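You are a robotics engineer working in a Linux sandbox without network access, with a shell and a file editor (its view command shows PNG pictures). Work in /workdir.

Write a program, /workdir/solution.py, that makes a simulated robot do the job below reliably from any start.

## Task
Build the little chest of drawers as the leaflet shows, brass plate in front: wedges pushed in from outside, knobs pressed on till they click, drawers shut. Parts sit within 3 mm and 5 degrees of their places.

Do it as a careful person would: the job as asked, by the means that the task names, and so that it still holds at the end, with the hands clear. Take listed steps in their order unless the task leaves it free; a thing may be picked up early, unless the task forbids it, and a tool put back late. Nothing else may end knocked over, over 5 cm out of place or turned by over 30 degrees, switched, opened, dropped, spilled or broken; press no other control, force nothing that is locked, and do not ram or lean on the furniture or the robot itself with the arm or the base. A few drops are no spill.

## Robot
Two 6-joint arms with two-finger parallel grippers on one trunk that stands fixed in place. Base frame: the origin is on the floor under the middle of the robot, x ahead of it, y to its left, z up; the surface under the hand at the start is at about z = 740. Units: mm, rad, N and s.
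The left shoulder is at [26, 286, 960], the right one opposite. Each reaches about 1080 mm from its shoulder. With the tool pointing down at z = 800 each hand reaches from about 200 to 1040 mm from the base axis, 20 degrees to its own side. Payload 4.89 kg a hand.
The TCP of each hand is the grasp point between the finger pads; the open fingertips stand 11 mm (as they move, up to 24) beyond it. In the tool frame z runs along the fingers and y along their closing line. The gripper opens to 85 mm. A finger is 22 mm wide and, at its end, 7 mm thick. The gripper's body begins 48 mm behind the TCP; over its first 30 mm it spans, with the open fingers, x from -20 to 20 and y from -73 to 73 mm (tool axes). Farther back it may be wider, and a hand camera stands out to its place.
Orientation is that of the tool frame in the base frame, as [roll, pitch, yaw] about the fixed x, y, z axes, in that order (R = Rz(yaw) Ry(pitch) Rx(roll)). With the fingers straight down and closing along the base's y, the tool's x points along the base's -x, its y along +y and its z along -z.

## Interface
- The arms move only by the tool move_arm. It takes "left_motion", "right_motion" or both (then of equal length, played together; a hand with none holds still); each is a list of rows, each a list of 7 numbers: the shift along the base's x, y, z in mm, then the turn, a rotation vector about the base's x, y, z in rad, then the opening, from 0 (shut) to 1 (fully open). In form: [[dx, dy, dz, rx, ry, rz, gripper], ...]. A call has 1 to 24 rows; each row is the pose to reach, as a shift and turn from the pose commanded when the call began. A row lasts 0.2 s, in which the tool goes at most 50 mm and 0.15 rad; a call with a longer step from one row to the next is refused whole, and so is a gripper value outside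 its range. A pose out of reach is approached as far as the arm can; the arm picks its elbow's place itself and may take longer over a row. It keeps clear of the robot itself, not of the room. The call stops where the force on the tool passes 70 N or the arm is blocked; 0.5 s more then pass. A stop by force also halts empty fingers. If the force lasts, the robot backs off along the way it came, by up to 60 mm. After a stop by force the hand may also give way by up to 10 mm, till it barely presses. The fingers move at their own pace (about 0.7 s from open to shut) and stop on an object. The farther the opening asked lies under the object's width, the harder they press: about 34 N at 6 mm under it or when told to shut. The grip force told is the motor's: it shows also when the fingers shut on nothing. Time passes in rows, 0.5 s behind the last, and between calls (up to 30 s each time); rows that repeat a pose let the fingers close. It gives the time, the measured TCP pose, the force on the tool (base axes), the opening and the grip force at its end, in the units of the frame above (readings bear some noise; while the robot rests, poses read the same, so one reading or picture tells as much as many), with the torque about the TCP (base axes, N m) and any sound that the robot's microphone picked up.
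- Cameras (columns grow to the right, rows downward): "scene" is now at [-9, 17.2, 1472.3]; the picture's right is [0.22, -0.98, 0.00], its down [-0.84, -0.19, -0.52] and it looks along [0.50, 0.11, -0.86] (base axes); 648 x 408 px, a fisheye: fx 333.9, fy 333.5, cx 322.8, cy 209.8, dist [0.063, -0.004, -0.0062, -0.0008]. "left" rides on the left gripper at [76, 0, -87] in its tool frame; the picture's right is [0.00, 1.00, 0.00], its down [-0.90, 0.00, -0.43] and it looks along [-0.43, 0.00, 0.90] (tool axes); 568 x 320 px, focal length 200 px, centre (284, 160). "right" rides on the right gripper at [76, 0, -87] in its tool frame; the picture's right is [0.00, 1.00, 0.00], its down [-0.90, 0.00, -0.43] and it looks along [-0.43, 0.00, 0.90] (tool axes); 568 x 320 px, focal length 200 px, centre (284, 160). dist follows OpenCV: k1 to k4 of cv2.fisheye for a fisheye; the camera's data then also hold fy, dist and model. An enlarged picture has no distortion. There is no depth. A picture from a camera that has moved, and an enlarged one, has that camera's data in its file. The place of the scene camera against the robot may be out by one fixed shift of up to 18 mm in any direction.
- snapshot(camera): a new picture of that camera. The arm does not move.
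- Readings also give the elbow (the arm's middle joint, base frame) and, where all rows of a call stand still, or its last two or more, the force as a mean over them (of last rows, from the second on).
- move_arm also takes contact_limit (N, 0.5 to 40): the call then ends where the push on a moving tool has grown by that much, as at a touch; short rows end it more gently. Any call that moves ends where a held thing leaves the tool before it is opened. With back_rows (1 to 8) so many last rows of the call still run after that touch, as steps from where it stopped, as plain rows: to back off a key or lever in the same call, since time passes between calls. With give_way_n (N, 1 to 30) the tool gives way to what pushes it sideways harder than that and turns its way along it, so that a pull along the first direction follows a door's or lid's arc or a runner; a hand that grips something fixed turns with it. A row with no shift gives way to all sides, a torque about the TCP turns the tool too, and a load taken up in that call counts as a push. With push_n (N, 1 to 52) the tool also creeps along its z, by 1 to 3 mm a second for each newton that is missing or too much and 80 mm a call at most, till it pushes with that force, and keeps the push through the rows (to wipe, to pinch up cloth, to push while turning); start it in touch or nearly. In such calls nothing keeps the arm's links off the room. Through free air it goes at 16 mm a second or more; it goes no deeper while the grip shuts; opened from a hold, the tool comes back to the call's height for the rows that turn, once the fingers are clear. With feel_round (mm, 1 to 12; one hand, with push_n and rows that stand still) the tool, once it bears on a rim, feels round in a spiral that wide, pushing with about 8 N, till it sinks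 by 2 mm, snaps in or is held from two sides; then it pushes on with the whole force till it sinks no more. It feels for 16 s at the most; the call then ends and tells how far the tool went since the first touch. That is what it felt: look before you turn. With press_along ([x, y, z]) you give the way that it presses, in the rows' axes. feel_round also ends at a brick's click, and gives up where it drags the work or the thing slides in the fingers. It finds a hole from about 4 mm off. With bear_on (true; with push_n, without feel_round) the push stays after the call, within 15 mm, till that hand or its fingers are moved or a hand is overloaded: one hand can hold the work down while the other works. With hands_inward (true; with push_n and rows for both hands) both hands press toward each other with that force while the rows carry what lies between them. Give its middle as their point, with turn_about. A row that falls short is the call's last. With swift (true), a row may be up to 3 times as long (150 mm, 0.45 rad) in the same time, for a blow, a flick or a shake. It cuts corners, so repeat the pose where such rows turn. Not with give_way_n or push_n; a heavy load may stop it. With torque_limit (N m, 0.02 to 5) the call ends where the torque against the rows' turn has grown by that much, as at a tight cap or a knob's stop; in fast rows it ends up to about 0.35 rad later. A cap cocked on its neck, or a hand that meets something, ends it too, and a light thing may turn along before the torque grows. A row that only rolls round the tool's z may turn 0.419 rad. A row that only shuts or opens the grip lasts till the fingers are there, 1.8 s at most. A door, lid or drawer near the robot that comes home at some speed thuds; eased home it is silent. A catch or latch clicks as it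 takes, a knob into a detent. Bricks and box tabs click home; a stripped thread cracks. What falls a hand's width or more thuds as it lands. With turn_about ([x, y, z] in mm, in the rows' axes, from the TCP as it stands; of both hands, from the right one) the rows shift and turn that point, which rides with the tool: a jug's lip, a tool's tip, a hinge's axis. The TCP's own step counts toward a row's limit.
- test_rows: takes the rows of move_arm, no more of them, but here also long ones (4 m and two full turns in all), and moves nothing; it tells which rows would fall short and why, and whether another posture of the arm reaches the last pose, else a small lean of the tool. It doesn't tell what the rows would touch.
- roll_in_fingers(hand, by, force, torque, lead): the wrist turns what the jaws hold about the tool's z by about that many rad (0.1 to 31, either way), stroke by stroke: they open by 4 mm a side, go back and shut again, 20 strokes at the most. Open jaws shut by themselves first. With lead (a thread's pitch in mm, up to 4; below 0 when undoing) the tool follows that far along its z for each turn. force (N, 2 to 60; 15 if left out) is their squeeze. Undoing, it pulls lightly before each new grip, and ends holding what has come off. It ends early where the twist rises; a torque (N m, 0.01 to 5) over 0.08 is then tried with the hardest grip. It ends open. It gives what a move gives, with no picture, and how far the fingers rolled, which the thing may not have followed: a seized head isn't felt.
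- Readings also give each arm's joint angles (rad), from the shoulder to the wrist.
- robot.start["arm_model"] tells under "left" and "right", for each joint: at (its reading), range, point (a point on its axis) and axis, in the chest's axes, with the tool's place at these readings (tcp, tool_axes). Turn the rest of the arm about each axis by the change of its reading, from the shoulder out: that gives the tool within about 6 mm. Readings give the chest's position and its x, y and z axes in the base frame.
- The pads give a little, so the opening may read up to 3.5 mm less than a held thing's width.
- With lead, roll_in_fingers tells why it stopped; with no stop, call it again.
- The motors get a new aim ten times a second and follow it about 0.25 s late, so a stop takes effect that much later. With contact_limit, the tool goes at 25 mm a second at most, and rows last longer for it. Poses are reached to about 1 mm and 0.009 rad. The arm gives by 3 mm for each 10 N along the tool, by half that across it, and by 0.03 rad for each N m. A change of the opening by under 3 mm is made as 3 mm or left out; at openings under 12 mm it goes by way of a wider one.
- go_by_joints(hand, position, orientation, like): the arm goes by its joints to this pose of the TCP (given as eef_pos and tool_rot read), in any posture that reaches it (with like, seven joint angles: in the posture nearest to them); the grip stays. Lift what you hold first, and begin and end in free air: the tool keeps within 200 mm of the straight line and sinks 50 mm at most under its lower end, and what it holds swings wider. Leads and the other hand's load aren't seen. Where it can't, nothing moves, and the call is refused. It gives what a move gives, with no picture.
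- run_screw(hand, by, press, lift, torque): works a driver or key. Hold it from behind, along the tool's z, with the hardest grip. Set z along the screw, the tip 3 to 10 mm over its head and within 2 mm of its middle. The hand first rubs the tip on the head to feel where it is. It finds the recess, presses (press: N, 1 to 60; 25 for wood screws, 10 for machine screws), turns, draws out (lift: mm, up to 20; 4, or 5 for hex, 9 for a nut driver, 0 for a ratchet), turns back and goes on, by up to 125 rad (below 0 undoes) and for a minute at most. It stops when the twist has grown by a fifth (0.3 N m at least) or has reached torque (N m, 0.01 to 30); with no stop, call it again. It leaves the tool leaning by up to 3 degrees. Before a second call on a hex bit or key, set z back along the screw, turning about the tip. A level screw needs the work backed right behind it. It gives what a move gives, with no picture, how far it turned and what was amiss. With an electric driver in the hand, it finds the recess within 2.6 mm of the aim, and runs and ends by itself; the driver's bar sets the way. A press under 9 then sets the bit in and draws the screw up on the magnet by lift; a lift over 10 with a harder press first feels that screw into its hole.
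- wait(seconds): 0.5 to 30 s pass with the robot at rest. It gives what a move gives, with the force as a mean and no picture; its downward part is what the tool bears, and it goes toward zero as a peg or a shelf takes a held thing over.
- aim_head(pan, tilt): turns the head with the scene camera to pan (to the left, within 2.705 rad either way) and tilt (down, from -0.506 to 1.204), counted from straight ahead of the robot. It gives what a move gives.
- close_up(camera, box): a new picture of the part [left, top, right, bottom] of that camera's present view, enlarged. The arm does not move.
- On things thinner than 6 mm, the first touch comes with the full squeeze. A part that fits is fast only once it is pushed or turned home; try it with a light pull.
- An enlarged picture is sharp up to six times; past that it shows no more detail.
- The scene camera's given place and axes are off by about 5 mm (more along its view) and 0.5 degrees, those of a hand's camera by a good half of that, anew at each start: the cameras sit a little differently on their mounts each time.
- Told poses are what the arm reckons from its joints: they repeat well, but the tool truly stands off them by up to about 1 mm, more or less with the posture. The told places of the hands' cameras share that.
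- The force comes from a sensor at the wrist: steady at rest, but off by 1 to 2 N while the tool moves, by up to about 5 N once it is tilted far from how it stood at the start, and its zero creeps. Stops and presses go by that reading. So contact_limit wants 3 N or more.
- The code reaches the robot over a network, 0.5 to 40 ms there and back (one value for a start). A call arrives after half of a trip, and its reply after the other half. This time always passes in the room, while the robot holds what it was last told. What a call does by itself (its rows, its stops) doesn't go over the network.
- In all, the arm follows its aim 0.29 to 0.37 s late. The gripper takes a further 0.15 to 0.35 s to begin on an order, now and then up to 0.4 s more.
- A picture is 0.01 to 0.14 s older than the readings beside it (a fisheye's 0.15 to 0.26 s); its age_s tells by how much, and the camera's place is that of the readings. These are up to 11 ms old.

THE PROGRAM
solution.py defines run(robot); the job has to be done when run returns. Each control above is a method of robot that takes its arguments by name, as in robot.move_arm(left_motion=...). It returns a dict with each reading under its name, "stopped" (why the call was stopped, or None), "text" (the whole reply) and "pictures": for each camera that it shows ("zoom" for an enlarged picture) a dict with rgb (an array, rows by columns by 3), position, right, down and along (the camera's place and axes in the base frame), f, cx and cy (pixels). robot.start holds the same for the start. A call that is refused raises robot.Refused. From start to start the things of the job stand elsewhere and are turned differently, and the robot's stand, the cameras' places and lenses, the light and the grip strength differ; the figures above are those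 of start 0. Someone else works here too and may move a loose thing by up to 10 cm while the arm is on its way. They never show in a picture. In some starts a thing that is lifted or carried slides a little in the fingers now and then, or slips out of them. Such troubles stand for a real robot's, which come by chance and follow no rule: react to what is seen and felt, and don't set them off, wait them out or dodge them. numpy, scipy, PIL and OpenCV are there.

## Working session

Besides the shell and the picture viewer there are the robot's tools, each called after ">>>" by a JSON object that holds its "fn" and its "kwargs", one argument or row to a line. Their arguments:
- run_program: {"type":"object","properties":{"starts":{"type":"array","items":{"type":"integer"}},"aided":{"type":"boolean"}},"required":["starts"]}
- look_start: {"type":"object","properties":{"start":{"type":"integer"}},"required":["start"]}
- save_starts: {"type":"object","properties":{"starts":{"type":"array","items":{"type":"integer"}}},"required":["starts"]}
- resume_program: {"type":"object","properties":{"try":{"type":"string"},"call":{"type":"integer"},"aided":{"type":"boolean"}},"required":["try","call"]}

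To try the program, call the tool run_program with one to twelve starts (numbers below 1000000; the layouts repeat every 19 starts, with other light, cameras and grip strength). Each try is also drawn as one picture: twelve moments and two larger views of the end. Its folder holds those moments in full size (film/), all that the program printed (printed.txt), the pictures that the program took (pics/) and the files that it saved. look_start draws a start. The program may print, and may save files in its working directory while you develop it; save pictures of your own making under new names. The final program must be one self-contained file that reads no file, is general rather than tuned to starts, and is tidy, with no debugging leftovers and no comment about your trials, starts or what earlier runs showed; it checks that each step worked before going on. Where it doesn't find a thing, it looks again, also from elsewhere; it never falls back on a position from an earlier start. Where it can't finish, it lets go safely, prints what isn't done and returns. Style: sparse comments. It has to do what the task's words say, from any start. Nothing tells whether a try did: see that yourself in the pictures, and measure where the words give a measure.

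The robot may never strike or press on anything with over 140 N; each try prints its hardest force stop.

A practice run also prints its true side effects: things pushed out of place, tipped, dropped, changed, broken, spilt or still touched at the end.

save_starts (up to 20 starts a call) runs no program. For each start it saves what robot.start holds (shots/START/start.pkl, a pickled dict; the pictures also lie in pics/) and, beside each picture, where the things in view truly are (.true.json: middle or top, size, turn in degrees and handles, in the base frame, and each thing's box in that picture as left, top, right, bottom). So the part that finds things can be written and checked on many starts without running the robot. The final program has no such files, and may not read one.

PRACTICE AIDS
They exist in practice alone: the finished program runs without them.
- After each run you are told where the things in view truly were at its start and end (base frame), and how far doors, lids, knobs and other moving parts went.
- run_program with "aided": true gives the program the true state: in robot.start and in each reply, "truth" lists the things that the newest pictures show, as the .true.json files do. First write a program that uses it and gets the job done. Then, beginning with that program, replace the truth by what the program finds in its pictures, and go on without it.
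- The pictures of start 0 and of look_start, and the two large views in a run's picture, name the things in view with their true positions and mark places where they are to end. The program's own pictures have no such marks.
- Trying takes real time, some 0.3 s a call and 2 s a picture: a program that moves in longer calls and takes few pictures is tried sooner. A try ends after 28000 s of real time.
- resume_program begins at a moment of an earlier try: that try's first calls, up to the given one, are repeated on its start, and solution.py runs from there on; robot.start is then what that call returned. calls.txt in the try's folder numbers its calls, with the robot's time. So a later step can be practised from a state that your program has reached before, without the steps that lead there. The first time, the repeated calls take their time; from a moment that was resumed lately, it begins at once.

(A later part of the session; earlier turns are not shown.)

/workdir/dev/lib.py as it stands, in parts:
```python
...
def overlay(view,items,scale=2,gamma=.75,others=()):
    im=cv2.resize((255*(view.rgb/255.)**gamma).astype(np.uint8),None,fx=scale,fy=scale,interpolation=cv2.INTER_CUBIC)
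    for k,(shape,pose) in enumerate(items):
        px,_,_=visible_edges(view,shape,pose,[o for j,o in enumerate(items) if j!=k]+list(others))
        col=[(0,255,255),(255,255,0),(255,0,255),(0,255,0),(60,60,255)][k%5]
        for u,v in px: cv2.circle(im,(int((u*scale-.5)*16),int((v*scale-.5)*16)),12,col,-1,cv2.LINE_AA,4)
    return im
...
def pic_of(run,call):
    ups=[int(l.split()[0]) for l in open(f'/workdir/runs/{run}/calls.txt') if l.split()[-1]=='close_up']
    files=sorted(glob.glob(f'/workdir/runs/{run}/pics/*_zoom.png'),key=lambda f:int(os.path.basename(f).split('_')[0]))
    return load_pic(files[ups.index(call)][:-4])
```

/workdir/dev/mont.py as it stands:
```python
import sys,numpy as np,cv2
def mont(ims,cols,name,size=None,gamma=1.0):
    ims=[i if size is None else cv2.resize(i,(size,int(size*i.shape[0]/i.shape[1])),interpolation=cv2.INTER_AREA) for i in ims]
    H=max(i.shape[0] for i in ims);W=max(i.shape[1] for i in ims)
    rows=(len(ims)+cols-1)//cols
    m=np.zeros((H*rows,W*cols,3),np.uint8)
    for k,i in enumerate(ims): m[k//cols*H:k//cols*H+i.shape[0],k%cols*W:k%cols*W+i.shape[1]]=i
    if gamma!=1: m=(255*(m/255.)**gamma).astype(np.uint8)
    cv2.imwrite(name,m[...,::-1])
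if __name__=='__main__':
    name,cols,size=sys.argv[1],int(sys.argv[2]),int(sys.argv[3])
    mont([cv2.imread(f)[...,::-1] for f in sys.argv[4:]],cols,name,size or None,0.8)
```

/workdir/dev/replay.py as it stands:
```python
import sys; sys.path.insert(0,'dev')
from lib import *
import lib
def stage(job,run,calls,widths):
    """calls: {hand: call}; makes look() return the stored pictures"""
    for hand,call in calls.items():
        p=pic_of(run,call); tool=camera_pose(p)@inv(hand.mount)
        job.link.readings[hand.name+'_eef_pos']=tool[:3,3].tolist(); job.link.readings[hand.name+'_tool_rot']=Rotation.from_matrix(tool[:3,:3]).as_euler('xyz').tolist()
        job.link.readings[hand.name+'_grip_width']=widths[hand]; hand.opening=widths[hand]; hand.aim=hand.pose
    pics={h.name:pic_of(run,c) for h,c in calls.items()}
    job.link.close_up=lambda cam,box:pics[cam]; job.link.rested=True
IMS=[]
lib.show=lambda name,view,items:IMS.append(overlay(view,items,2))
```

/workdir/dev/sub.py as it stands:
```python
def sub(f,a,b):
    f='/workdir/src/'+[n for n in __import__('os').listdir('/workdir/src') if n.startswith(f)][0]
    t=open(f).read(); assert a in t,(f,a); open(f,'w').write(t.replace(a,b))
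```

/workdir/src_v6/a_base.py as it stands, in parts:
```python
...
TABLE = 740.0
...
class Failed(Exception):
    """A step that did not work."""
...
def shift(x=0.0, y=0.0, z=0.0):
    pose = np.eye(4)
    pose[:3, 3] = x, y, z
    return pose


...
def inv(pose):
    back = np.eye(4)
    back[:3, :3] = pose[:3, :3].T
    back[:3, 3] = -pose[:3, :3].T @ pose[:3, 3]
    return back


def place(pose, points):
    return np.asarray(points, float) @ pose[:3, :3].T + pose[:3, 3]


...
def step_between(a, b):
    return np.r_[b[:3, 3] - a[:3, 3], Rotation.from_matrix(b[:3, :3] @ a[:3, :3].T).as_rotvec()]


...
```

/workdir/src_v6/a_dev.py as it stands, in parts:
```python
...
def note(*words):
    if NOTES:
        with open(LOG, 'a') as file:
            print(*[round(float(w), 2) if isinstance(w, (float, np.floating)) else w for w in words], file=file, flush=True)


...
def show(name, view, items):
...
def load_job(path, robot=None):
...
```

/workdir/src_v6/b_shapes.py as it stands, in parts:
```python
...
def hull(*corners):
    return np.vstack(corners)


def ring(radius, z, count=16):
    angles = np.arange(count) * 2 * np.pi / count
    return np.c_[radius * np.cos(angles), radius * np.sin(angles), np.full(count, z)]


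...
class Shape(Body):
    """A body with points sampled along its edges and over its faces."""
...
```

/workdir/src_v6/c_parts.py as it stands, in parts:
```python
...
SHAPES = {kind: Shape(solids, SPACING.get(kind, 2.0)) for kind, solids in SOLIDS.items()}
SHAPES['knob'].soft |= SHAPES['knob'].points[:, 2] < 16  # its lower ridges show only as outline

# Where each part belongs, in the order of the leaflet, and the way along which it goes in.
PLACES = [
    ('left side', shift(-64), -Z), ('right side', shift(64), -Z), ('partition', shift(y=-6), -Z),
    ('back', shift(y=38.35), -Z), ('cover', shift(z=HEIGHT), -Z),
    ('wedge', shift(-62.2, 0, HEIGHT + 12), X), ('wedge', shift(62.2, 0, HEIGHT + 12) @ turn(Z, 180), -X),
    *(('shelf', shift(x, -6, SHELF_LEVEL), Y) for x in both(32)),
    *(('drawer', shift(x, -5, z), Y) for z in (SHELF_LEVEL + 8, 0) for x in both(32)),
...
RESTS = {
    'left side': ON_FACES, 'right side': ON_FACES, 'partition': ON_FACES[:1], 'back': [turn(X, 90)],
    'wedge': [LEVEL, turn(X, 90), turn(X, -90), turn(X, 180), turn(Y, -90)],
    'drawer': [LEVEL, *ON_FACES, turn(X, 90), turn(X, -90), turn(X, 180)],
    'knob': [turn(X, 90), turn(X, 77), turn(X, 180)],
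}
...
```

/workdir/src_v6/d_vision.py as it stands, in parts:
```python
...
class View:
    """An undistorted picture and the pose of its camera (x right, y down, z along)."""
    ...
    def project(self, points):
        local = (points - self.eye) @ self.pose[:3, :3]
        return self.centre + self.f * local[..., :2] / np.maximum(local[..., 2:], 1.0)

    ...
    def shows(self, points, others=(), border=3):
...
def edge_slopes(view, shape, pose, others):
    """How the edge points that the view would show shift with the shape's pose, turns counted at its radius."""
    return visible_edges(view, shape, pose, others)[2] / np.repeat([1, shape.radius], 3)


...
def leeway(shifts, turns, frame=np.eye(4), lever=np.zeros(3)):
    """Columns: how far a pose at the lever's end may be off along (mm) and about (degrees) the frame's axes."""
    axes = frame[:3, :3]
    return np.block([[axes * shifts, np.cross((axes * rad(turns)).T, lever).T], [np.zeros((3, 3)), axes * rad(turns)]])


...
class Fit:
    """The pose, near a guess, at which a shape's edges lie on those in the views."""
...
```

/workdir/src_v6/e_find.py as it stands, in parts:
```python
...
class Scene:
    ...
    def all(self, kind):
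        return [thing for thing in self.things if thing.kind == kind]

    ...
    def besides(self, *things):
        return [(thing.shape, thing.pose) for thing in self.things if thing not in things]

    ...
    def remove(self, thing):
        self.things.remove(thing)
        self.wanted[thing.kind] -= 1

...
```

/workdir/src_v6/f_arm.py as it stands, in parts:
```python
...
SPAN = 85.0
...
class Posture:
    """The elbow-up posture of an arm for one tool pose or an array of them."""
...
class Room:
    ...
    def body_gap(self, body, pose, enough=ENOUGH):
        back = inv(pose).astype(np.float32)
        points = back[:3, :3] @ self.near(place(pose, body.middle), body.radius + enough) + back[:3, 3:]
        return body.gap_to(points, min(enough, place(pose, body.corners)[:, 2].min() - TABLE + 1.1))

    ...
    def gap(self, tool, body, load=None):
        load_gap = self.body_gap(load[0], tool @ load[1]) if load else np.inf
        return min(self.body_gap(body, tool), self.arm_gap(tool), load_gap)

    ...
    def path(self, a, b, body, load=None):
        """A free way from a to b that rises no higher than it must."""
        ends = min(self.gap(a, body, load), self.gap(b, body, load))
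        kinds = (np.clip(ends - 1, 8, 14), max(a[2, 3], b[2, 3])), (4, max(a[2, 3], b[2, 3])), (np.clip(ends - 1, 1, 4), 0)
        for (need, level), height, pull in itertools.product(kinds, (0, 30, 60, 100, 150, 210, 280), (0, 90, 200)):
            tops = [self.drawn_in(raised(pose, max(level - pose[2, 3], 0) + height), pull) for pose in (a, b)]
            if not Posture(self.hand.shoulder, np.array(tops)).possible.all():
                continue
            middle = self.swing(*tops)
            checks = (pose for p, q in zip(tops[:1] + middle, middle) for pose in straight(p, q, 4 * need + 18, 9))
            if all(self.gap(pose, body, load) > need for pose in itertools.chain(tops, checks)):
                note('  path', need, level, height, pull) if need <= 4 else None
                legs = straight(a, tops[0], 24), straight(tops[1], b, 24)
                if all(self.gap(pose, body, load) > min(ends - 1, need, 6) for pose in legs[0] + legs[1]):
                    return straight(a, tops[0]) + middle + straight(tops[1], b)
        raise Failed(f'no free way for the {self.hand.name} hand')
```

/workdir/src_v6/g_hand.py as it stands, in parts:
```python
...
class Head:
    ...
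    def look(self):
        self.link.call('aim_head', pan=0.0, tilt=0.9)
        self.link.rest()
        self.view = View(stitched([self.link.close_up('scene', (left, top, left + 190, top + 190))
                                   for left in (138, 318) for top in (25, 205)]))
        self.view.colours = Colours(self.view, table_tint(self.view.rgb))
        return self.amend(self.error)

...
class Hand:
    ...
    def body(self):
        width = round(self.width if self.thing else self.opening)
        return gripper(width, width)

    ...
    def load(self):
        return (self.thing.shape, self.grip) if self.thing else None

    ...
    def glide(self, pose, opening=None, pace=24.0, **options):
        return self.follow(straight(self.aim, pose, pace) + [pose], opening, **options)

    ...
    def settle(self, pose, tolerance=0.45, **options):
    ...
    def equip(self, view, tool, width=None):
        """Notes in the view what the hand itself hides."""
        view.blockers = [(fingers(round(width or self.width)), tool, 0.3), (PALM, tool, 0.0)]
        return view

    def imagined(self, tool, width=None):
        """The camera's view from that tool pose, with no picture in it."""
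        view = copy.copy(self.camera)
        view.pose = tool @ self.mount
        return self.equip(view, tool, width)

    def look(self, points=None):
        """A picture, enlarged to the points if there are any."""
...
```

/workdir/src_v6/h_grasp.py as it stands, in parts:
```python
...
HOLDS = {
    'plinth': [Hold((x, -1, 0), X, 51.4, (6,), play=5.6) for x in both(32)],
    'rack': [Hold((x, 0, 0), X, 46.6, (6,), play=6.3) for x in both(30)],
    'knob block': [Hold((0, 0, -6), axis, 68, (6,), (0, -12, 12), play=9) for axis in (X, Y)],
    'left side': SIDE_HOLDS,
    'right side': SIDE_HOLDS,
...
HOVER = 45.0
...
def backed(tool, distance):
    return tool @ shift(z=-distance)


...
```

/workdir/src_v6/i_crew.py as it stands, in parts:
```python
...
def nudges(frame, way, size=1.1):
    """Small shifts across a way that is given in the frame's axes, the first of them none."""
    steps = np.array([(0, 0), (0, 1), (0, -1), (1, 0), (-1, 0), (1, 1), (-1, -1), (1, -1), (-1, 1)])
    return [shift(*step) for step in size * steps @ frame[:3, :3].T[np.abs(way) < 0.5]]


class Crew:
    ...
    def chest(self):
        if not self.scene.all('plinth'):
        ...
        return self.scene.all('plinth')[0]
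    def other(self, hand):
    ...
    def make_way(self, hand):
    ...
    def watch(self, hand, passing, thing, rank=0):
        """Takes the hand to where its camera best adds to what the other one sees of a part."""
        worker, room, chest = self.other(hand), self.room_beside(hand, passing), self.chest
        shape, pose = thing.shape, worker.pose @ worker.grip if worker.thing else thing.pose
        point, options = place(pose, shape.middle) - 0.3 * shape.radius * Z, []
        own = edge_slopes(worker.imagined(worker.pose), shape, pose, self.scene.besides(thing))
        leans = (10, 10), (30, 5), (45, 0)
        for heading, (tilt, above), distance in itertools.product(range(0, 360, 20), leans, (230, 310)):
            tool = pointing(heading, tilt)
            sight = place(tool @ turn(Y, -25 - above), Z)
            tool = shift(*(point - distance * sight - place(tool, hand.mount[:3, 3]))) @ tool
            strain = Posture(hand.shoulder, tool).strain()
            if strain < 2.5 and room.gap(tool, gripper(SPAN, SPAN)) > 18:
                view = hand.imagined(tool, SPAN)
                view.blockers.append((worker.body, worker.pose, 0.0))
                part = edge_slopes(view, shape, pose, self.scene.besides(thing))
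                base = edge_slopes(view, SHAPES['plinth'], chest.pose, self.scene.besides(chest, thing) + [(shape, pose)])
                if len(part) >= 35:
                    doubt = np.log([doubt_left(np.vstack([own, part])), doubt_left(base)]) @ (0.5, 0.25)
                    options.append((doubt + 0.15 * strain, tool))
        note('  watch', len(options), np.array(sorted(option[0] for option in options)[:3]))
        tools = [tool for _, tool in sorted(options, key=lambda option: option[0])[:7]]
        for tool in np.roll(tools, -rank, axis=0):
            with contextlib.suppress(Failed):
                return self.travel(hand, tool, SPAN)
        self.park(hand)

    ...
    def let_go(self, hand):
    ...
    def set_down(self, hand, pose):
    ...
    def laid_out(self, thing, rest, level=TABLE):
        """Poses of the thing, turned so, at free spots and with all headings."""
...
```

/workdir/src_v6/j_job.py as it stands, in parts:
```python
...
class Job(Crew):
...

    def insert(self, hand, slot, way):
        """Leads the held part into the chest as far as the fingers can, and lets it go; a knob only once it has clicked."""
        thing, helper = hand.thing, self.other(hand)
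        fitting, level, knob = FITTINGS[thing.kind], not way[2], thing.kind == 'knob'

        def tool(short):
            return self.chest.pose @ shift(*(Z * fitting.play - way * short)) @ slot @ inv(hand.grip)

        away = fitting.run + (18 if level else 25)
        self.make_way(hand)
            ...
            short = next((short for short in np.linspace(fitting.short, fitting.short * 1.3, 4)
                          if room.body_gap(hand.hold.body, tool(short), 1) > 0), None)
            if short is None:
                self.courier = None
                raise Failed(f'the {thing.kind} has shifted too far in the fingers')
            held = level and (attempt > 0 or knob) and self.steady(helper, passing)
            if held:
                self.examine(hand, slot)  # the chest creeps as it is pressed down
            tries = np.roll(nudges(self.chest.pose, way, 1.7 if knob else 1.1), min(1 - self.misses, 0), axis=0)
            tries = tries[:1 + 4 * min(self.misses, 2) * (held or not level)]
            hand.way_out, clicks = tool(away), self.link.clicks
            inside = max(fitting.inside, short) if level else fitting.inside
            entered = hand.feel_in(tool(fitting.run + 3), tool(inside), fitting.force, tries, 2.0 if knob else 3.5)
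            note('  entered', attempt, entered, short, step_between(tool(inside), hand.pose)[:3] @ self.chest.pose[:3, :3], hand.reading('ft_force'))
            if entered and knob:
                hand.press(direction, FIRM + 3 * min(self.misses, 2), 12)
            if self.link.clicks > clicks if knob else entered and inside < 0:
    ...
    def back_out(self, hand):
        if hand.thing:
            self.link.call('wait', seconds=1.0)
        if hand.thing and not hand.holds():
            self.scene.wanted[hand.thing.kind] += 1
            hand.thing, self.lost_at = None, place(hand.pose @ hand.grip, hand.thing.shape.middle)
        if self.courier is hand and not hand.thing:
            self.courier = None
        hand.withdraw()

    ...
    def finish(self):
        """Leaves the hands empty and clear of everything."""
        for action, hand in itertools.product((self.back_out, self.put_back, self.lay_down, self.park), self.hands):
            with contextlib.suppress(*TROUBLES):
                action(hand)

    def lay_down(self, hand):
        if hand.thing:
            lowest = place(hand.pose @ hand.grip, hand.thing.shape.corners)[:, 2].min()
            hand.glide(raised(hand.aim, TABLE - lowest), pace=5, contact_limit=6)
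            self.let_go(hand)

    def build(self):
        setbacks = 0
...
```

View /workdir/pics/m.png

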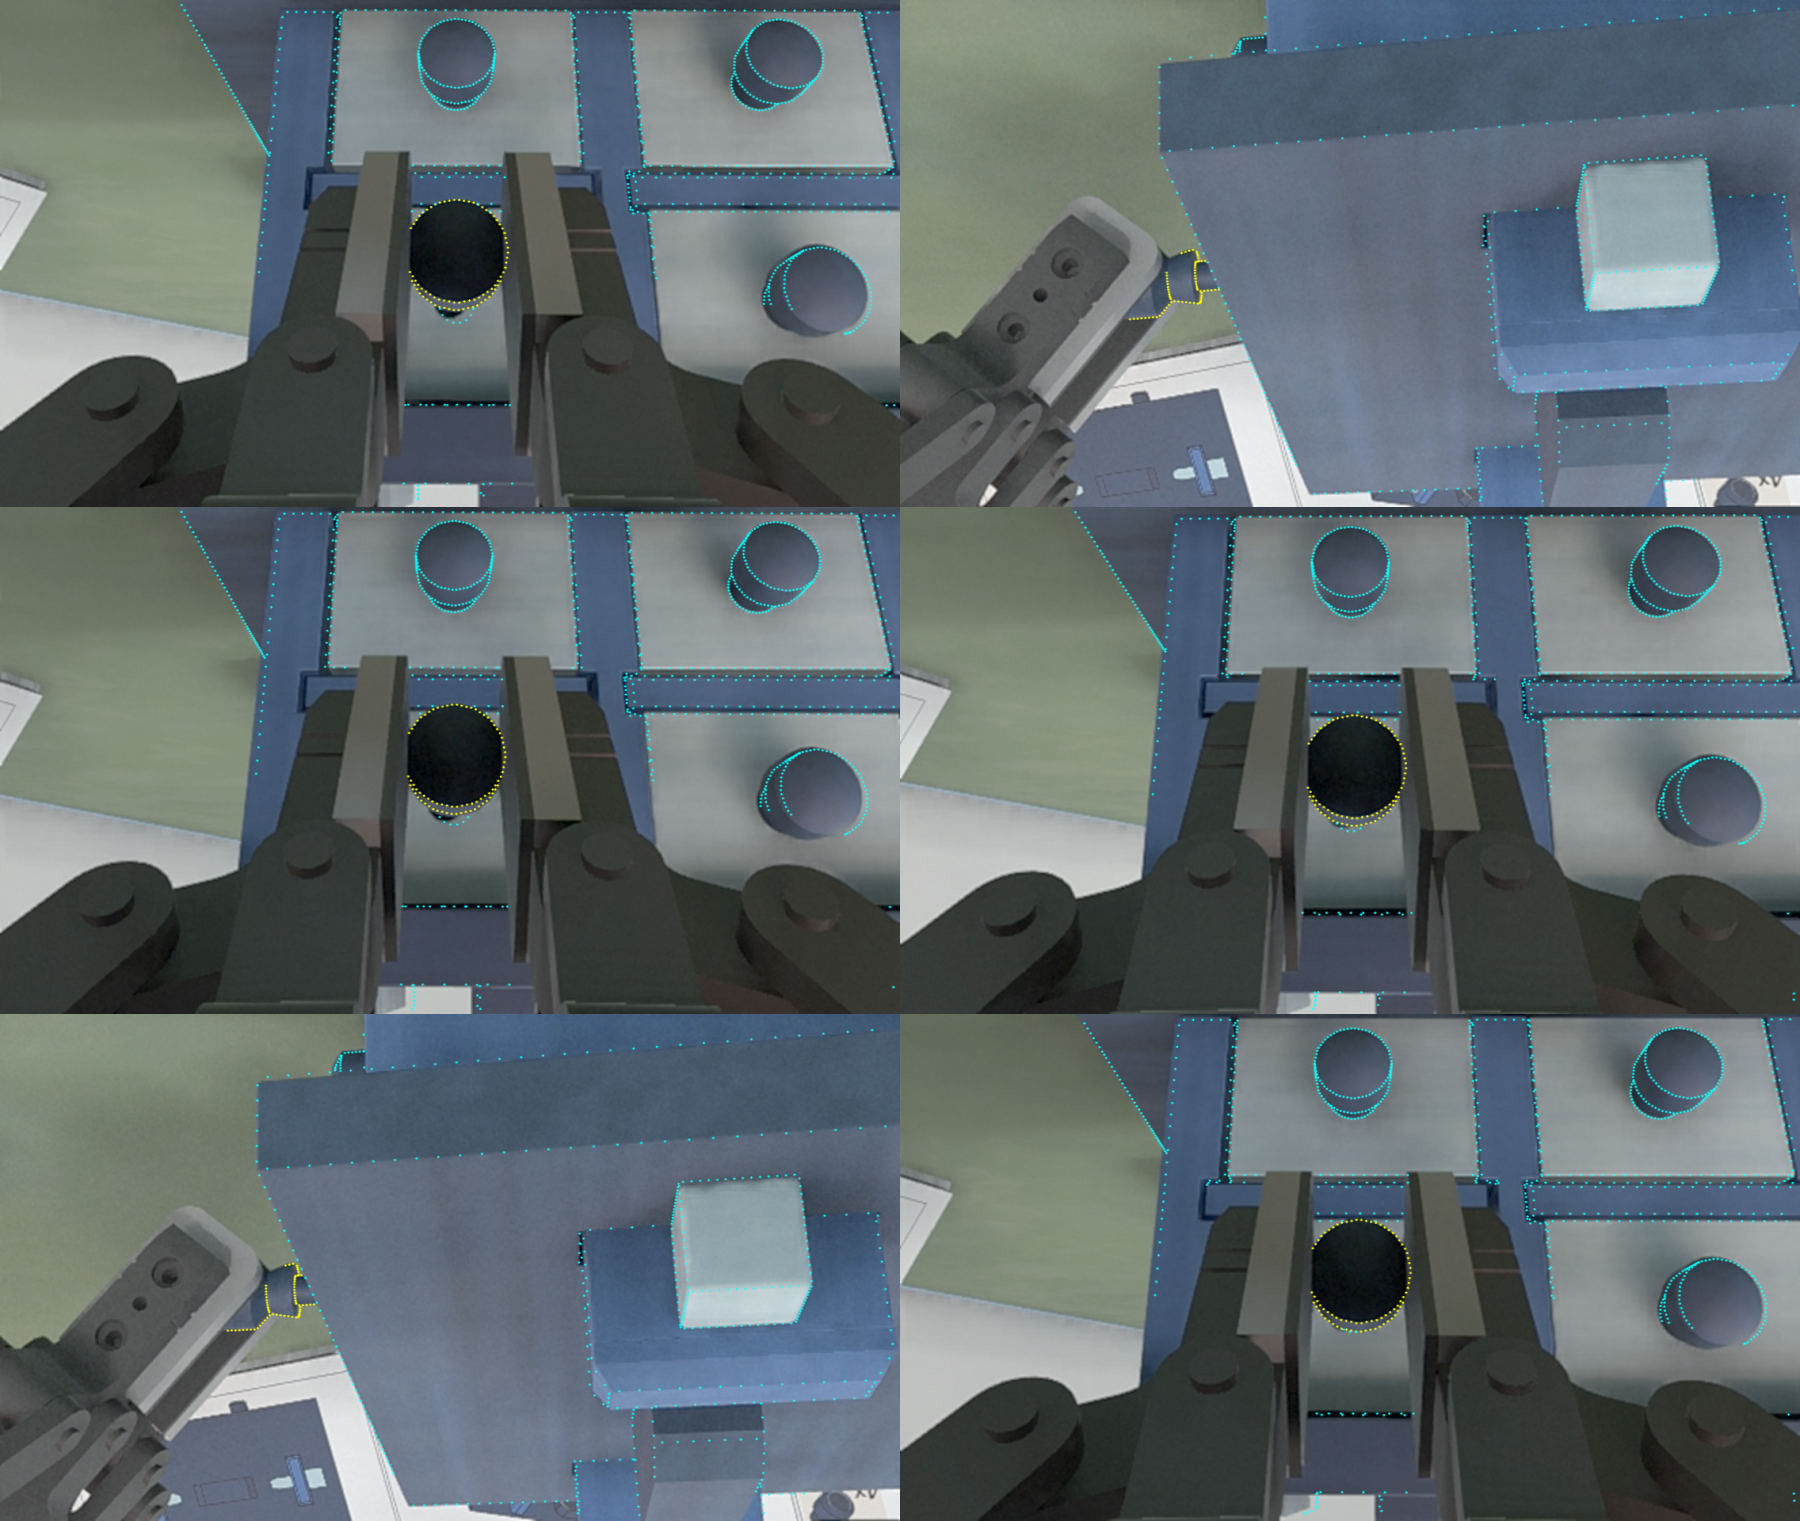

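```bash
cd /workdir && cat > dev/t39.py <<'EOF'
import sys; sys.path.insert(0,'dev')
from lib import *
import re
HOLE=Shape([hull(ring(3.3,-0.01,24),ring(3.3,0,24))],0.7)
print(len(HOLE.points),HOLE.soft.sum())
ims=[]
for run in sorted(glob.glob('runs/025_*')):
    run=run[5:]
    st=sorted(glob.glob(f'runs/{run}/state*.pkl'),key=lambda f:int(re.findall(r'state(\d+)',f)[0]))
    job=load_job(st[-1])
    for f in sorted(glob.glob(f'runs/{run}/seen/*knob_0.pkl'))[:6]:
        call=int(os.path.basename(f)[:4]); vp,(kp,cp)=pickle.load(open(f,'rb'))
        two=os.path.exists(f.replace('knob_0','knob_1'))
        view=View(pic_of(run,call-two)); view.pose=vp
        hand=min(job.hands,key=lambda h:np.linalg.norm(place(inv(view.told@inv(h.mount)),kp[:3,3]))+ (h.name=='left')*1)
        hand.equip(view,view.told@inv(hand.mount),15)
        for k,(kind,slot,way) in enumerate(PLACES[-4:]):
            g=cp@slot
            if np.linalg.norm((g-kp)[:3,3])<35 or k<len(glob.glob(f'runs/{run}/x'))+0: continue
            fit=Fit([view],HOLE,g,leeway((3,0,1),(0,0,0),cp),[(SHAPES['knob'],kp)])
            if fit.count<14: continue
            print(run,call,k,fit.count,round(fit.match,2),(inv(cp)@fit.pose-slot)[:3,3])
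            im=overlay(view,[(HOLE,fit.pose)],4); u,v=(view.project(g[:3,3])*4).astype(int)
            im=cv2.copyMakeBorder(im,90,90,90,90,0); ims.append(im[v:v+180,u:u+180,::-1])
ims=ims[:40]
while len(ims)%8: ims.append(ims[0]*0)
cv2.imwrite('pics/m.png',np.vstack([np.hstack(ims[i:i+8]) for i in range(0,len(ims),8)]))
EOF
timeout 500 python3 dev/t39.py
```

```text
72 0
025_start13110 578 1 72 0.85 [ 0.06  0.   -0.15]
025_start13110 578 2 23 0.98 [-0.53  0.   -0.77]
025_start13110 584 1 72 0.85 [ 0.07  0.   -0.15]
025_start13110 584 2 27 0.99 [-0.57  0.   -0.73]
025_start13110 613 0 72 0.27 [1.94 0.   0.52]
025_start13110 613 3 34 0.98 [ 0.5   0.   -0.94]
025_start13110 619 0 72 0.28 [ 2.03 -0.    0.33]
025_start13110 619 3 36 0.97 [ 0.39 -0.   -0.89]
025_start13110 649 0 72 0.18 [-3.2   0.    0.21]
025_start13110 649 1 72 0.36 [-2.05  0.    0.45]
025_start13110 649 3 72 0.85 [ 0.46  0.   -0.61]
025_start13110 655 0 72 0.2 [-3.05 -0.    0.27]
025_start13110 655 1 72 0.38 [-2.08  0.    0.53]
025_start13110 655 3 72 0.84 [ 0.4   0.   -0.63]
025_start14128 564 1 26 0.86 [ 0.05  0.   -0.06]
025_start14128 570 1 35 0.86 [-0.04 -0.   -0.15]
025_start14128 596 0 43 0.34 [ 1.94 -0.   -0.89]
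025_start14128 602 0 43 0.27 [ 1.95  0.   -0.4 ]
025_start14128 602 3 16 0.97 [-0.09 -0.   -0.89]
025_start14128 628 0 72 0.24 [ 3.36  0.   -0.04]
025_start14128 628 1 72 0.3 [-1.94  0.    0.67]
025_start14128 628 3 47 0.83 [ 0.23 -0.   -0.56]
025_start14128 634 0 72 0.24 [ 3.25  0.   -0.01]
025_start14128 634 1 72 0.3 [-1.93  0.    0.8 ]
025_start14128 634 3 49 0.83 [ 0.26 -0.   -0.56]
025_start15147 639 1 34 0.83 [-0.14 -0.   -0.23]
025_start15147 645 1 35 0.85 [-0.06 -0.   -0.24]
025_start15147 674 0 72 0.26 [ 2.   -0.    0.19]
025_start15147 674 3 26 0.99 [-0.   -0.   -0.49]
025_start15147 680 0 72 0.31 [1.91 0.   0.79]
025_start15147 680 3 24 0.99 [-0.08 -0.   -0.49]
025_start15147 708 0 72 0.2 [-2.77  0.    0.05]
025_start15147 708 1 72 0.31 [-2.25 -0.   -0.27]
025_start15147 708 3 40 0.83 [ 0.01 -0.   -0.63]
025_start15147 714 0 72 0.22 [-3.14 -0.   -0.19]
025_start15147 714 1 72 0.31 [-2.14  0.   -0.33]
025_start15147 714 3 43 0.84 [ 0.01 -0.   -0.54]
025_start3027 617 1 29 0.88 [-0.01  0.   -0.07]
025_start3027 623 1 38 0.83 [ 0.02 -0.   -0.02]
025_start3027 650 0 30 0.11 [ 0.55  0.   -0.11]
025_start3027 656 0 29 0.18 [ 2.16  0.   -0.31]
025_start3027 683 0 72 0.19 [2.86 0.   0.13]
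025_start3027 683 1 72 0.28 [-2.29  0.    0.36]
025_start3027 683 3 39 0.84 [ 0.75  0.   -0.46]
025_start3027 689 0 72 0.2 [2.93 0.   0.03]
025_start3027 689 1 72 0.28 [-2.21  0.   -0.02]
025_start3027 689 3 45 0.84 [ 0.88 -0.   -0.31]
```

View /workdir/pics/m.png

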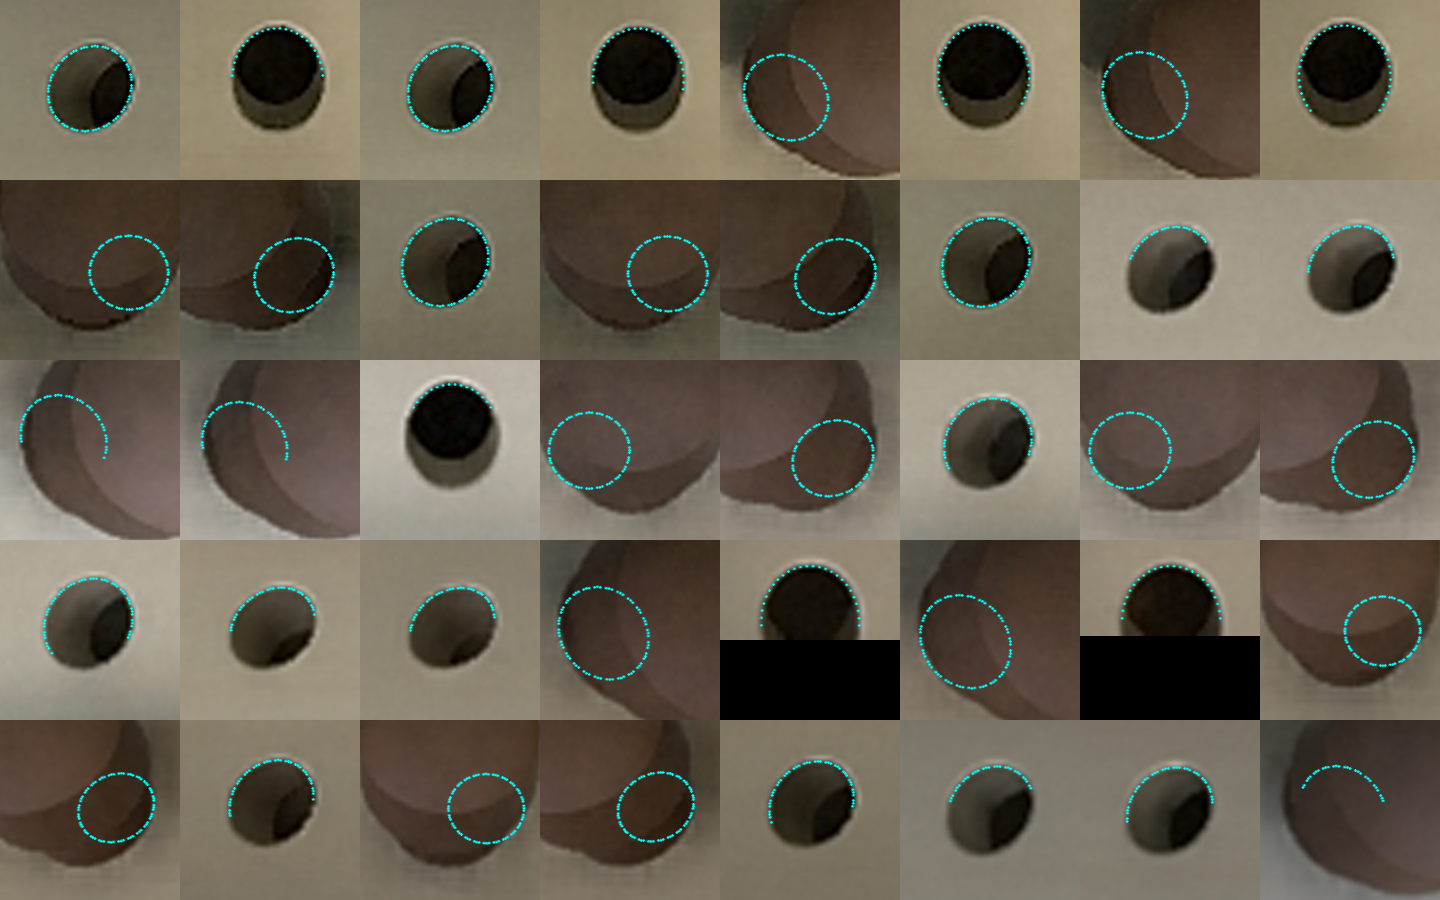

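```bash
cd /workdir && cat > /tmp/e1.py <<'EOF'
import sys; sys.path.insert(0,'dev')
from sub import sub
sub('c_', '''SHAPES['knob'].soft |= SHAPES['knob'].points[:, 2] < 16  # its lower ridges show only as outline
''', '''SHAPES['knob'].soft |= SHAPES['knob'].points[:, 2] < 16  # its lower ridges show only as outline
HOLE_RIM = Shape([hull(ring(3.3, -0.01, 24), ring(3.3, 0, 24))], 0.7)
''')
sub('i_', '''        leans = (10, 10), (30, 5), (45, 0)
''', '''        if thing.kind == 'knob':
            own = np.vstack([own, np.r_[0, 0, 0, 100 * pose[:3, 2]]])  # its spin is of no account
        leans = (10, 10), (30, 5), (45, 0)
''')
sub('j_', '''    def insert(self, hand, slot, way):
''', '''    def sighted_hole(self, hand, slot, tool):
        """The held knob's slot as its hole shows it, from just under or over the tool pose; the drawers have play."""
        room, guess = self.room(hand), self.chest.pose @ slot
        for pose in (raised(tool, height) for height in (-12, 0, 30)):
            knob = [(hand.thing.shape, pose @ hand.grip)]
            if room.gap(pose, hand.body) > 4 and len(edge_slopes(hand.imagined(pose), HOLE_RIM, guess, knob)) > 55:
                hand.settle(pose, 1.0, contact_limit=10)
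                view = hand.look(place(guess, HOLE_RIM.points))
                fit = Fit([view], HOLE_RIM, guess, leeway((4, 0, 3), (0, 0, 0), self.chest.pose), knob)
                note('  hole', step_between(tool, pose)[2], fit.count, fit.match, (inv(self.chest.pose) @ fit.pose - slot)[:3, 3])
                show('hole', view, [(HOLE_RIM, fit.pose)])
                if fit.match > 0.6:
                    return inv(self.chest.pose) @ fit.pose
        return slot

    def insert(self, hand, slot, way):
''')
sub('j_', '''            tries = np.roll(nudges(''', '''            if knob:
                slot = self.sighted_hole(hand, slot, tool(away))
            tries = np.roll(nudges(''')
sub('j_', '''        if hand.thing:
            hand.mishaps[hand.thing.kind] += 1
            self.set_down(hand, hand.source)
''', '''        """Sets a held part down where it came from or, if it now sits wrongly in the fingers for that, at a free spot."""
        thing = hand.thing
        if not thing:
            return
        hand.mishaps[thing.kind] += 1
        self.make_way(hand)
        room, rests = self.room(hand), [hand.source, *RESTS.get(thing.kind, [])[:1], hand.pose @ hand.grip]
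        for pose in itertools.chain([hand.source], (pose for rest in rests for pose in self.laid_out(thing, rest))):
            lowest = place(pose @ inv(hand.grip), hand.hold.body.corners)[:, 2].min()
            pose = raised(pose, max(TABLE - lowest, 0))
            tool = pose @ inv(hand.grip)
            if room.body_gap(hand.body, tool, 1) > -1 and room.reaches(raised(tool, 25)):
                return self.set_down(hand, pose)
        raise Failed(f'there is no place to put the {thing.kind} down')
''')
sub('j_', '''(self.back_out, self.put_back, self.lay_down, self.park)''', '''(self.back_out, self.put_back, self.put_back, self.park)''')
sub('j_', '''    def lay_down(self, hand):
        if hand.thing:
            lowest = place(hand.pose @ hand.grip, hand.thing.shape.corners)[:, 2].min()
            hand.glide(raised(hand.aim, TABLE - lowest), pace=5, contact_limit=6)
            self.let_go(hand)

''', '')
sub('f_', '''        raise Failed(f'no free way for the {self.hand.name} hand')
''', '''        raise Failed(f'no free way for the {self.hand.name} hand')

    def reaches(self, tool):
        """Whether the hand, as it is now, has a free way to the pose."""
        hand = self.hand
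        try:
            return self.gap(tool, hand.body, hand.load) > 0 and bool(self.path(hand.aim, tool, hand.body, hand.load))
        except Failed:
            return False
''')
EOF
python3 /tmp/e1.py && cat dev/sub.py dev/build.py && cat > dev/t40.py <<'EOF'
import sys; sys.path.insert(0,'dev')
from replay import *
import re
for run in sorted(glob.glob('runs/025_*')):
    run=run[5:]
    st=sorted(glob.glob(f'runs/{run}/state*.pkl'),key=lambda f:int(re.findall(r'state(\d+)',f)[0]))[-4:]
    for s in st:
        job=load_job(s); c0=int(re.findall(r'state(\d+)',s)[0])
        f=[f for f in sorted(glob.glob(f'runs/{run}/seen/*knob_1.pkl')) if int(os.path.basename(f)[:4])>c0][0].replace('knob_1','knob_0')
        call=int(os.path.basename(f)[:4]); vp,(kp,cp)=pickle.load(open(f,'rb'))
        name=[l for l in open(f'runs/{run}/log.txt').read().split(f'== call {c0} ')[1].split('\n') if l.startswith('take knob ') and 'block' not in l][-0].split()[2]
        W=job.hands[name=='right']; H=job.other(W)
        knob=job.scene.all('knob')[0]; job.scene.remove(knob); W.thing=knob
        stage(job,run,{W:call-1},{W:14.8}); W.grip=inv(W.pose)@kp; job.chest.pose=cp; W.hold=HOLDS['knob'][0]
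        slot=job.steps[0][1]
        tool=lambda short: cp@shift(0,-short,0)@slot@inv(W.grip)
        got=[]
        job.travel=lambda hand,t,o=None: got.append(t)
        lib.NOTES=False
        job.watch(H,[tool(26),tool(0),backed(tool(0),HOVER)],knob)
        v=H.imagined(got[0],SPAN); v.blockers.append((W.body,W.pose,0.))
        tip=place(kp,ring(2.1,-8)); 
        room=job.room(W); guess=cp@slot
        vis=[(round(room.gap(raised(tool(26),h),W.body),0),len(edge_slopes(W.imagined(raised(tool(26),h)),HOLE_RIM,guess,[(knob.shape,raised(tool(26),h)@W.grip)]))) for h in (-12,0,30)]
        print(run,call,name,'slot',slot[:3,3],'lean',Posture(W.shoulder,tool(26)).tilt.round(),'eye',place(inv(cp),v.eye).round(),'tip seen',v.shows(tip,job.scene.besides()).mean().round(2),vis)
EOF
timeout 550 python3 dev/t40.py
```

```text
def sub(f,a,b):
    f='/workdir/src/'+[n for n in __import__('os').listdir('/workdir/src') if n.startswith(f)][0]
    t=open(f).read(); assert a in t,(f,a); open(f,'w').write(t.replace(a,b))
import glob,sys,re
files=sorted(glob.glob('/workdir/src/*.py'))
final=sys.argv[1:]==['final']
text=''.join(open(f).read() for f in files if not (final and f.endswith('a_dev.py')))
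if final:
    text=re.sub(r'^ *(for k in views: )?(note|show|heard|truly|count_call|checkpoint|trace)\(.*\n','',text,flags=re.M)
elif len(sys.argv)>1:
    text=text.replace('    Job(robot).build()',f"    load_job('/workdir/runs/{sys.argv[1]}/state{sys.argv[2]}.pkl', robot).build()")
open('/workdir/solution.py','w').write(text)
compile(text,'solution.py','exec')
025_start13110 578 right slot [-32.  -45.   18.3] lean 45.0 eye [-251.  -63.  233.] tip seen 1.0 [(np.float64(10.0), 48), (np.float64(9.0), 0), (np.float64(5.0), 65)]
025_start13110 613 right slot [ 32.  -45.   18.3] lean 44.0 eye [-258.  -60.  120.] tip seen 1.0 [(np.float64(11.0), 48), (20.0, 0), (20.0, 72)]
025_start13110 649 right slot [-32.   -45.    63.75] lean 47.0 eye [-300.  -64.  212.] tip seen 1.0 [(20.0, 48), (20.0, 0), (np.float64(16.0), 63)]
025_start13110 684 right slot [ 32.   -45.    63.75] lean 40.0 eye [-259.  -62.  166.] tip seen 1.0 [(20.0, 48), (20.0, 16), (np.float64(14.0), 72)]
025_start14128 564 right slot [-32.  -45.   18.3] lean 40.0 eye [ 178. -136.  234.] tip seen 1.0 [(np.float64(-66.0), 48), (np.float64(-70.0), 14), (np.float64(-83.0), 72)]
025_start14128 596 right slot [ 32.  -45.   18.3] lean 45.0 eye [-168. -166.  232.] tip seen 1.0 [(np.float64(9.0), 48), (20.0, 0), (20.0, 72)]
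025_start14128 628 right slot [-32.   -45.    63.75] lean 45.0 eye [ 179. -136.  278.] tip seen 1.0 [(20.0, 48), (20.0, 0), (np.float64(14.0), 65)]
025_start14128 679 right slot [ 32.   -45.    63.75] lean 46.0 eye [-168. -168.  278.] tip seen 1.0 [(20.0, 48), (20.0, 0), (np.float64(14.0), 59)]
025_start15147 639 right slot [-32.  -45.   18.3] lean 31.0 eye [-251.  -76.  232.] tip seen 1.0 [(np.float64(-77.0), 65), (np.float64(-70.0), 72), (np.float64(-52.0), 42)]
025_start15147 674 left slot [ 32.  -45.   18.3] lean 45.0 eye [ 239. -154.  235.] tip seen 1.0 [(np.float64(-25.0), 48), (np.float64(-25.0), 0), (np.float64(-32.0), 58)]
025_start15147 708 right slot [-32.   -45.    63.75] lean 41.0 eye [-251.  -75.  279.] tip seen 1.0 [(np.float64(-74.0), 48), (np.float64(-66.0), 9), (np.float64(-44.0), 72)]
025_start15147 781 right slot [ 32.   -45.    63.75] lean 41.0 eye [-172. -151.  278.] tip seen 1.0 [(20.0, 48), (20.0, 12), (np.float64(15.0), 72)]
025_start3027 617 right slot [-32.  -45.   18.3] lean 41.0 eye [-264.   56.  169.] tip seen 0.0 [(np.float64(-71.0), 48), (np.float64(-70.0), 10), (np.float64(-89.0), 72)]
025_start3027 650 right slot [ 32.  -45.   18.3] lean 40.0 eye [-256.  -28.  120.] tip seen 1.0 [(np.float64(9.0), 48), (20.0, 14), (20.0, 72)]
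025_start3027 683 right slot [-32.   -45.    63.75] lean 40.0 eye [-297.  -31.  214.] tip seen 1.0 [(20.0, 48), (20.0, 12), (np.float64(15.0), 72)]
025_start3027 716 right slot [ 32.   -45.    63.75] lean 41.0 eye [-232.  -30.  214.] tip seen 0.44 [(20.0, 48), (20.0, 12), (np.float64(14.0), 72)]
```

```bash
cd /workdir && cat > /tmp/e2.py <<'EOF'
import sys; sys.path.insert(0,'dev')
from sub import sub
sub('c_', "HOLE_RIM = Shape([hull(ring(3.3, -0.01, 24), ring(3.3, 0, 24))], 0.7)", "HOLE_RIM = Shape([hull(ring(3.3, -0.1, 24), ring(3.3, 0, 24))], 0.7)")
sub('j_', "guess, knob)) > 55:", "guess, knob)) > 42:")
EOF
python3 /tmp/e2.py; timeout 280 python3 dev/t40.py | sed 's/np.float64//g' | cut -c1-200; cat dev/fake.py | head -120
```

```text
025_start13110 578 right slot [-32.  -45.   18.3] lean 45.0 eye [-251.  -63.  233.] tip seen 1.0 [((10.0), 96), ((9.0), 0), ((5.0), 76)]
025_start13110 613 right slot [ 32.  -45.   18.3] lean 44.0 eye [-258.  -60.  120.] tip seen 1.0 [((11.0), 88), (20.0, 0), (20.0, 74)]
025_start13110 649 right slot [-32.   -45.    63.75] lean 47.0 eye [-300.  -64.  212.] tip seen 1.0 [(20.0, 96), (20.0, 0), ((16.0), 76)]
025_start13110 684 right slot [ 32.   -45.    63.75] lean 40.0 eye [-259.  -62.  166.] tip seen 1.0 [(20.0, 78), (20.0, 32), ((14.0), 74)]
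025_start14128 564 right slot [-32.  -45.   18.3] lean 40.0 eye [ 178. -136.  234.] tip seen 1.0 [((-66.0), 78), ((-70.0), 28), ((-83.0), 74)]
025_start14128 596 right slot [ 32.  -45.   18.3] lean 45.0 eye [-168. -166.  232.] tip seen 1.0 [((9.0), 96), (20.0, 0), (20.0, 74)]
025_start14128 628 right slot [-32.   -45.    63.75] lean 45.0 eye [ 179. -136.  278.] tip seen 1.0 [(20.0, 96), (20.0, 0), ((14.0), 76)]
025_start14128 679 right slot [ 32.   -45.    63.75] lean 46.0 eye [-168. -168.  278.] tip seen 1.0 [(20.0, 96), (20.0, 0), ((14.0), 74)]
025_start15147 639 right slot [-32.  -45.   18.3] lean 31.0 eye [-251.  -76.  232.] tip seen 1.0 [((-77.0), 76), ((-70.0), 74), ((-52.0), 34)]
025_start15147 674 left slot [ 32.  -45.   18.3] lean 45.0 eye [ 239. -154.  235.] tip seen 1.0 [((-25.0), 96), ((-25.0), 0), ((-32.0), 74)]
025_start15147 708 right slot [-32.   -45.    63.75] lean 41.0 eye [-251.  -75.  279.] tip seen 1.0 [((-74.0), 78), ((-66.0), 18), ((-44.0), 74)]
025_start15147 781 right slot [ 32.   -45.    63.75] lean 41.0 eye [-172. -151.  278.] tip seen 1.0 [(20.0, 78), (20.0, 24), ((15.0), 74)]
025_start3027 617 right slot [-32.  -45.   18.3] lean 41.0 eye [-264.   56.  169.] tip seen 0.0 [((-71.0), 80), ((-70.0), 20), ((-89.0), 74)]
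025_start3027 650 right slot [ 32.  -45.   18.3] lean 40.0 eye [-256.  -28.  120.] tip seen 1.0 [((9.0), 78), (20.0, 28), (20.0, 74)]
025_start3027 683 right slot [-32.   -45.    63.75] lean 40.0 eye [-297.  -31.  214.] tip seen 1.0 [(20.0, 80), (20.0, 24), ((15.0), 74)]
025_start3027 716 right slot [ 32.   -45.    63.75] lean 41.0 eye [-232.  -30.  214.] tip seen 0.44 [(20.0, 80), (20.0, 24), ((14.0), 74)]
# kinematic stand-in: exact moves, perfect vision
import sys,os
sys.path.insert(0,os.path.dirname(__file__))
import lib
from lib import *
lib.show=lambda *a:None
VERB=os.environ.get('V')
LOG=[]
def quiet(*w):
    if VERB or (isinstance(w[0],str) and any(k in w[0] for k in ('NO STEADY','rearr','SETBACK','site'))): print('   ',*[round(float(x),2) if isinstance(x,(float,np.floating)) else x for x in w],flush=True)
    if w[0]=='take': LOG.append(f'{w[1][:5]}:{w[2][0]}{w[3]:.1f}')
    if w[0]=='  watch': LOG.append(f'w{w[1]}')
    if w[0]=='  steady': LOG.append(f's{w[3]:.0f}')
    if w[0]=='  pushed': LOG.append(f'p{w[1][0]}')
lib.note=quiet
lib.checkpoint=lambda job:LOG.append('|')
class Robot:
    class Refused(Exception): pass
    def __init__(s,n):
        s.start=pickle.load(open(f'/workdir/shots/{n}/start.pkl','rb')); s.r={k:v for k,v in s.start.items() if k!='pictures'}; s.rows=0; s.calls=0
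    def wait(s,seconds): return dict(s.r,text='',stopped=None)
    def move_arm(s,left_motion=None,right_motion=None,**o):
        n='left' if left_motion else 'right'; rows=np.array(left_motion or right_motion); hand=[h for h in s.job.hands if h.name==n][0]
        assert len(rows)<=24
        prev=np.eye(4)
        for r in rows:
            p=moved(np.eye(4),r[:6]); d,a=gap_between(prev,p); prev=p
            if d>50 or rad(a)>.15: raise s.Refused(f'step {d} {a}')
        s.rows+=len(rows); s.calls+=1
        P=moved(hand.aim,rows[-1,:6]); text=''
        fn=sys._getframe(3).f_code.co_name,sys._getframe(4).f_code.co_name
        if 'contact_limit' in o and fn[1]=='steady': P=raised(P,7)
        if 'contact_limit' in o and fn[1]=='feel_in' and len(rows)>1 and np.allclose(rows[-1],rows[-2]) and abs(rows[-1,2])>.9*np.linalg.norm(rows[-1,:3]): P=raised(P,1.5)
        if 'contact_limit' in o and fn[1]=='press':
            P=moved(hand.aim,rows[-1,:6]*(1.5 if hand.thing else 3)/12); text='heard: snap' if hand.thing else ''
        w=rows[-1,6]*85
        if hand.hold is not None and w<hand.hold.width and (hand.thing or fn[1]=='grasp'): w=hand.hold.width
        s.r[n+'_eef_pos']=P[:3,3].tolist(); s.r[n+'_tool_rot']=Rotation.from_matrix(P[:3,:3]).as_euler('xyz').tolist(); s.r[n+'_grip_width']=w
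        return dict(s.r,text=text,stopped='as much as was asked' if 'contact_limit' in o and gap_between(P,moved(hand.aim,rows[-1,:6]))[0]>.1 else None)
class Fake(Job):
    def overview(s):
        s.park_both()
        if s.scene.table is None:
            table,things,off=pickle.load(open(f'/workdir/data/scene{s.n}.pkl','rb'))
            s.scene.table=table; table.pose=shift(*off[:2])@table.pose; s.scene.things=[Thing(k,shift(*off)@p) for k,p in things]
            s.scene.clutter=lambda v:np.zeros((0,3))
        return []
    def calibrate(s,hand):
        s.make_way(hand); k=0
        for aside,tilt,distance in ((0,5,290),(-95,15,230),(0,30,220),(95,15,230)):
            tool=s.viewpoint(hand,s.chest.middle,heading_of(s.chest.middle-hand.shoulder)+aside,tilt,distance)
            if tool is not None: s.travel(hand,tool); k+=1
        LOG.append(f'cal{k}'); hand.lens=LEVEL
    def inspect(s,hand,thing): thing.sure=True
    def measure(s,hand,thing,*a): return True
    def hunt(s): pass
    def look_in_chest(s,*a): pass
if __name__=='__main__':
  for n in map(int,sys.argv[1:]):
    t=time.time(); LOG.clear(); r=Robot(n); j=r.job=Fake(r); j.n=n
    print('=====',n); j.build(); print(' '.join(LOG)); print('rows',r.rows,'calls',r.calls,'cpu',round(time.time()-t),flush=True)
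```

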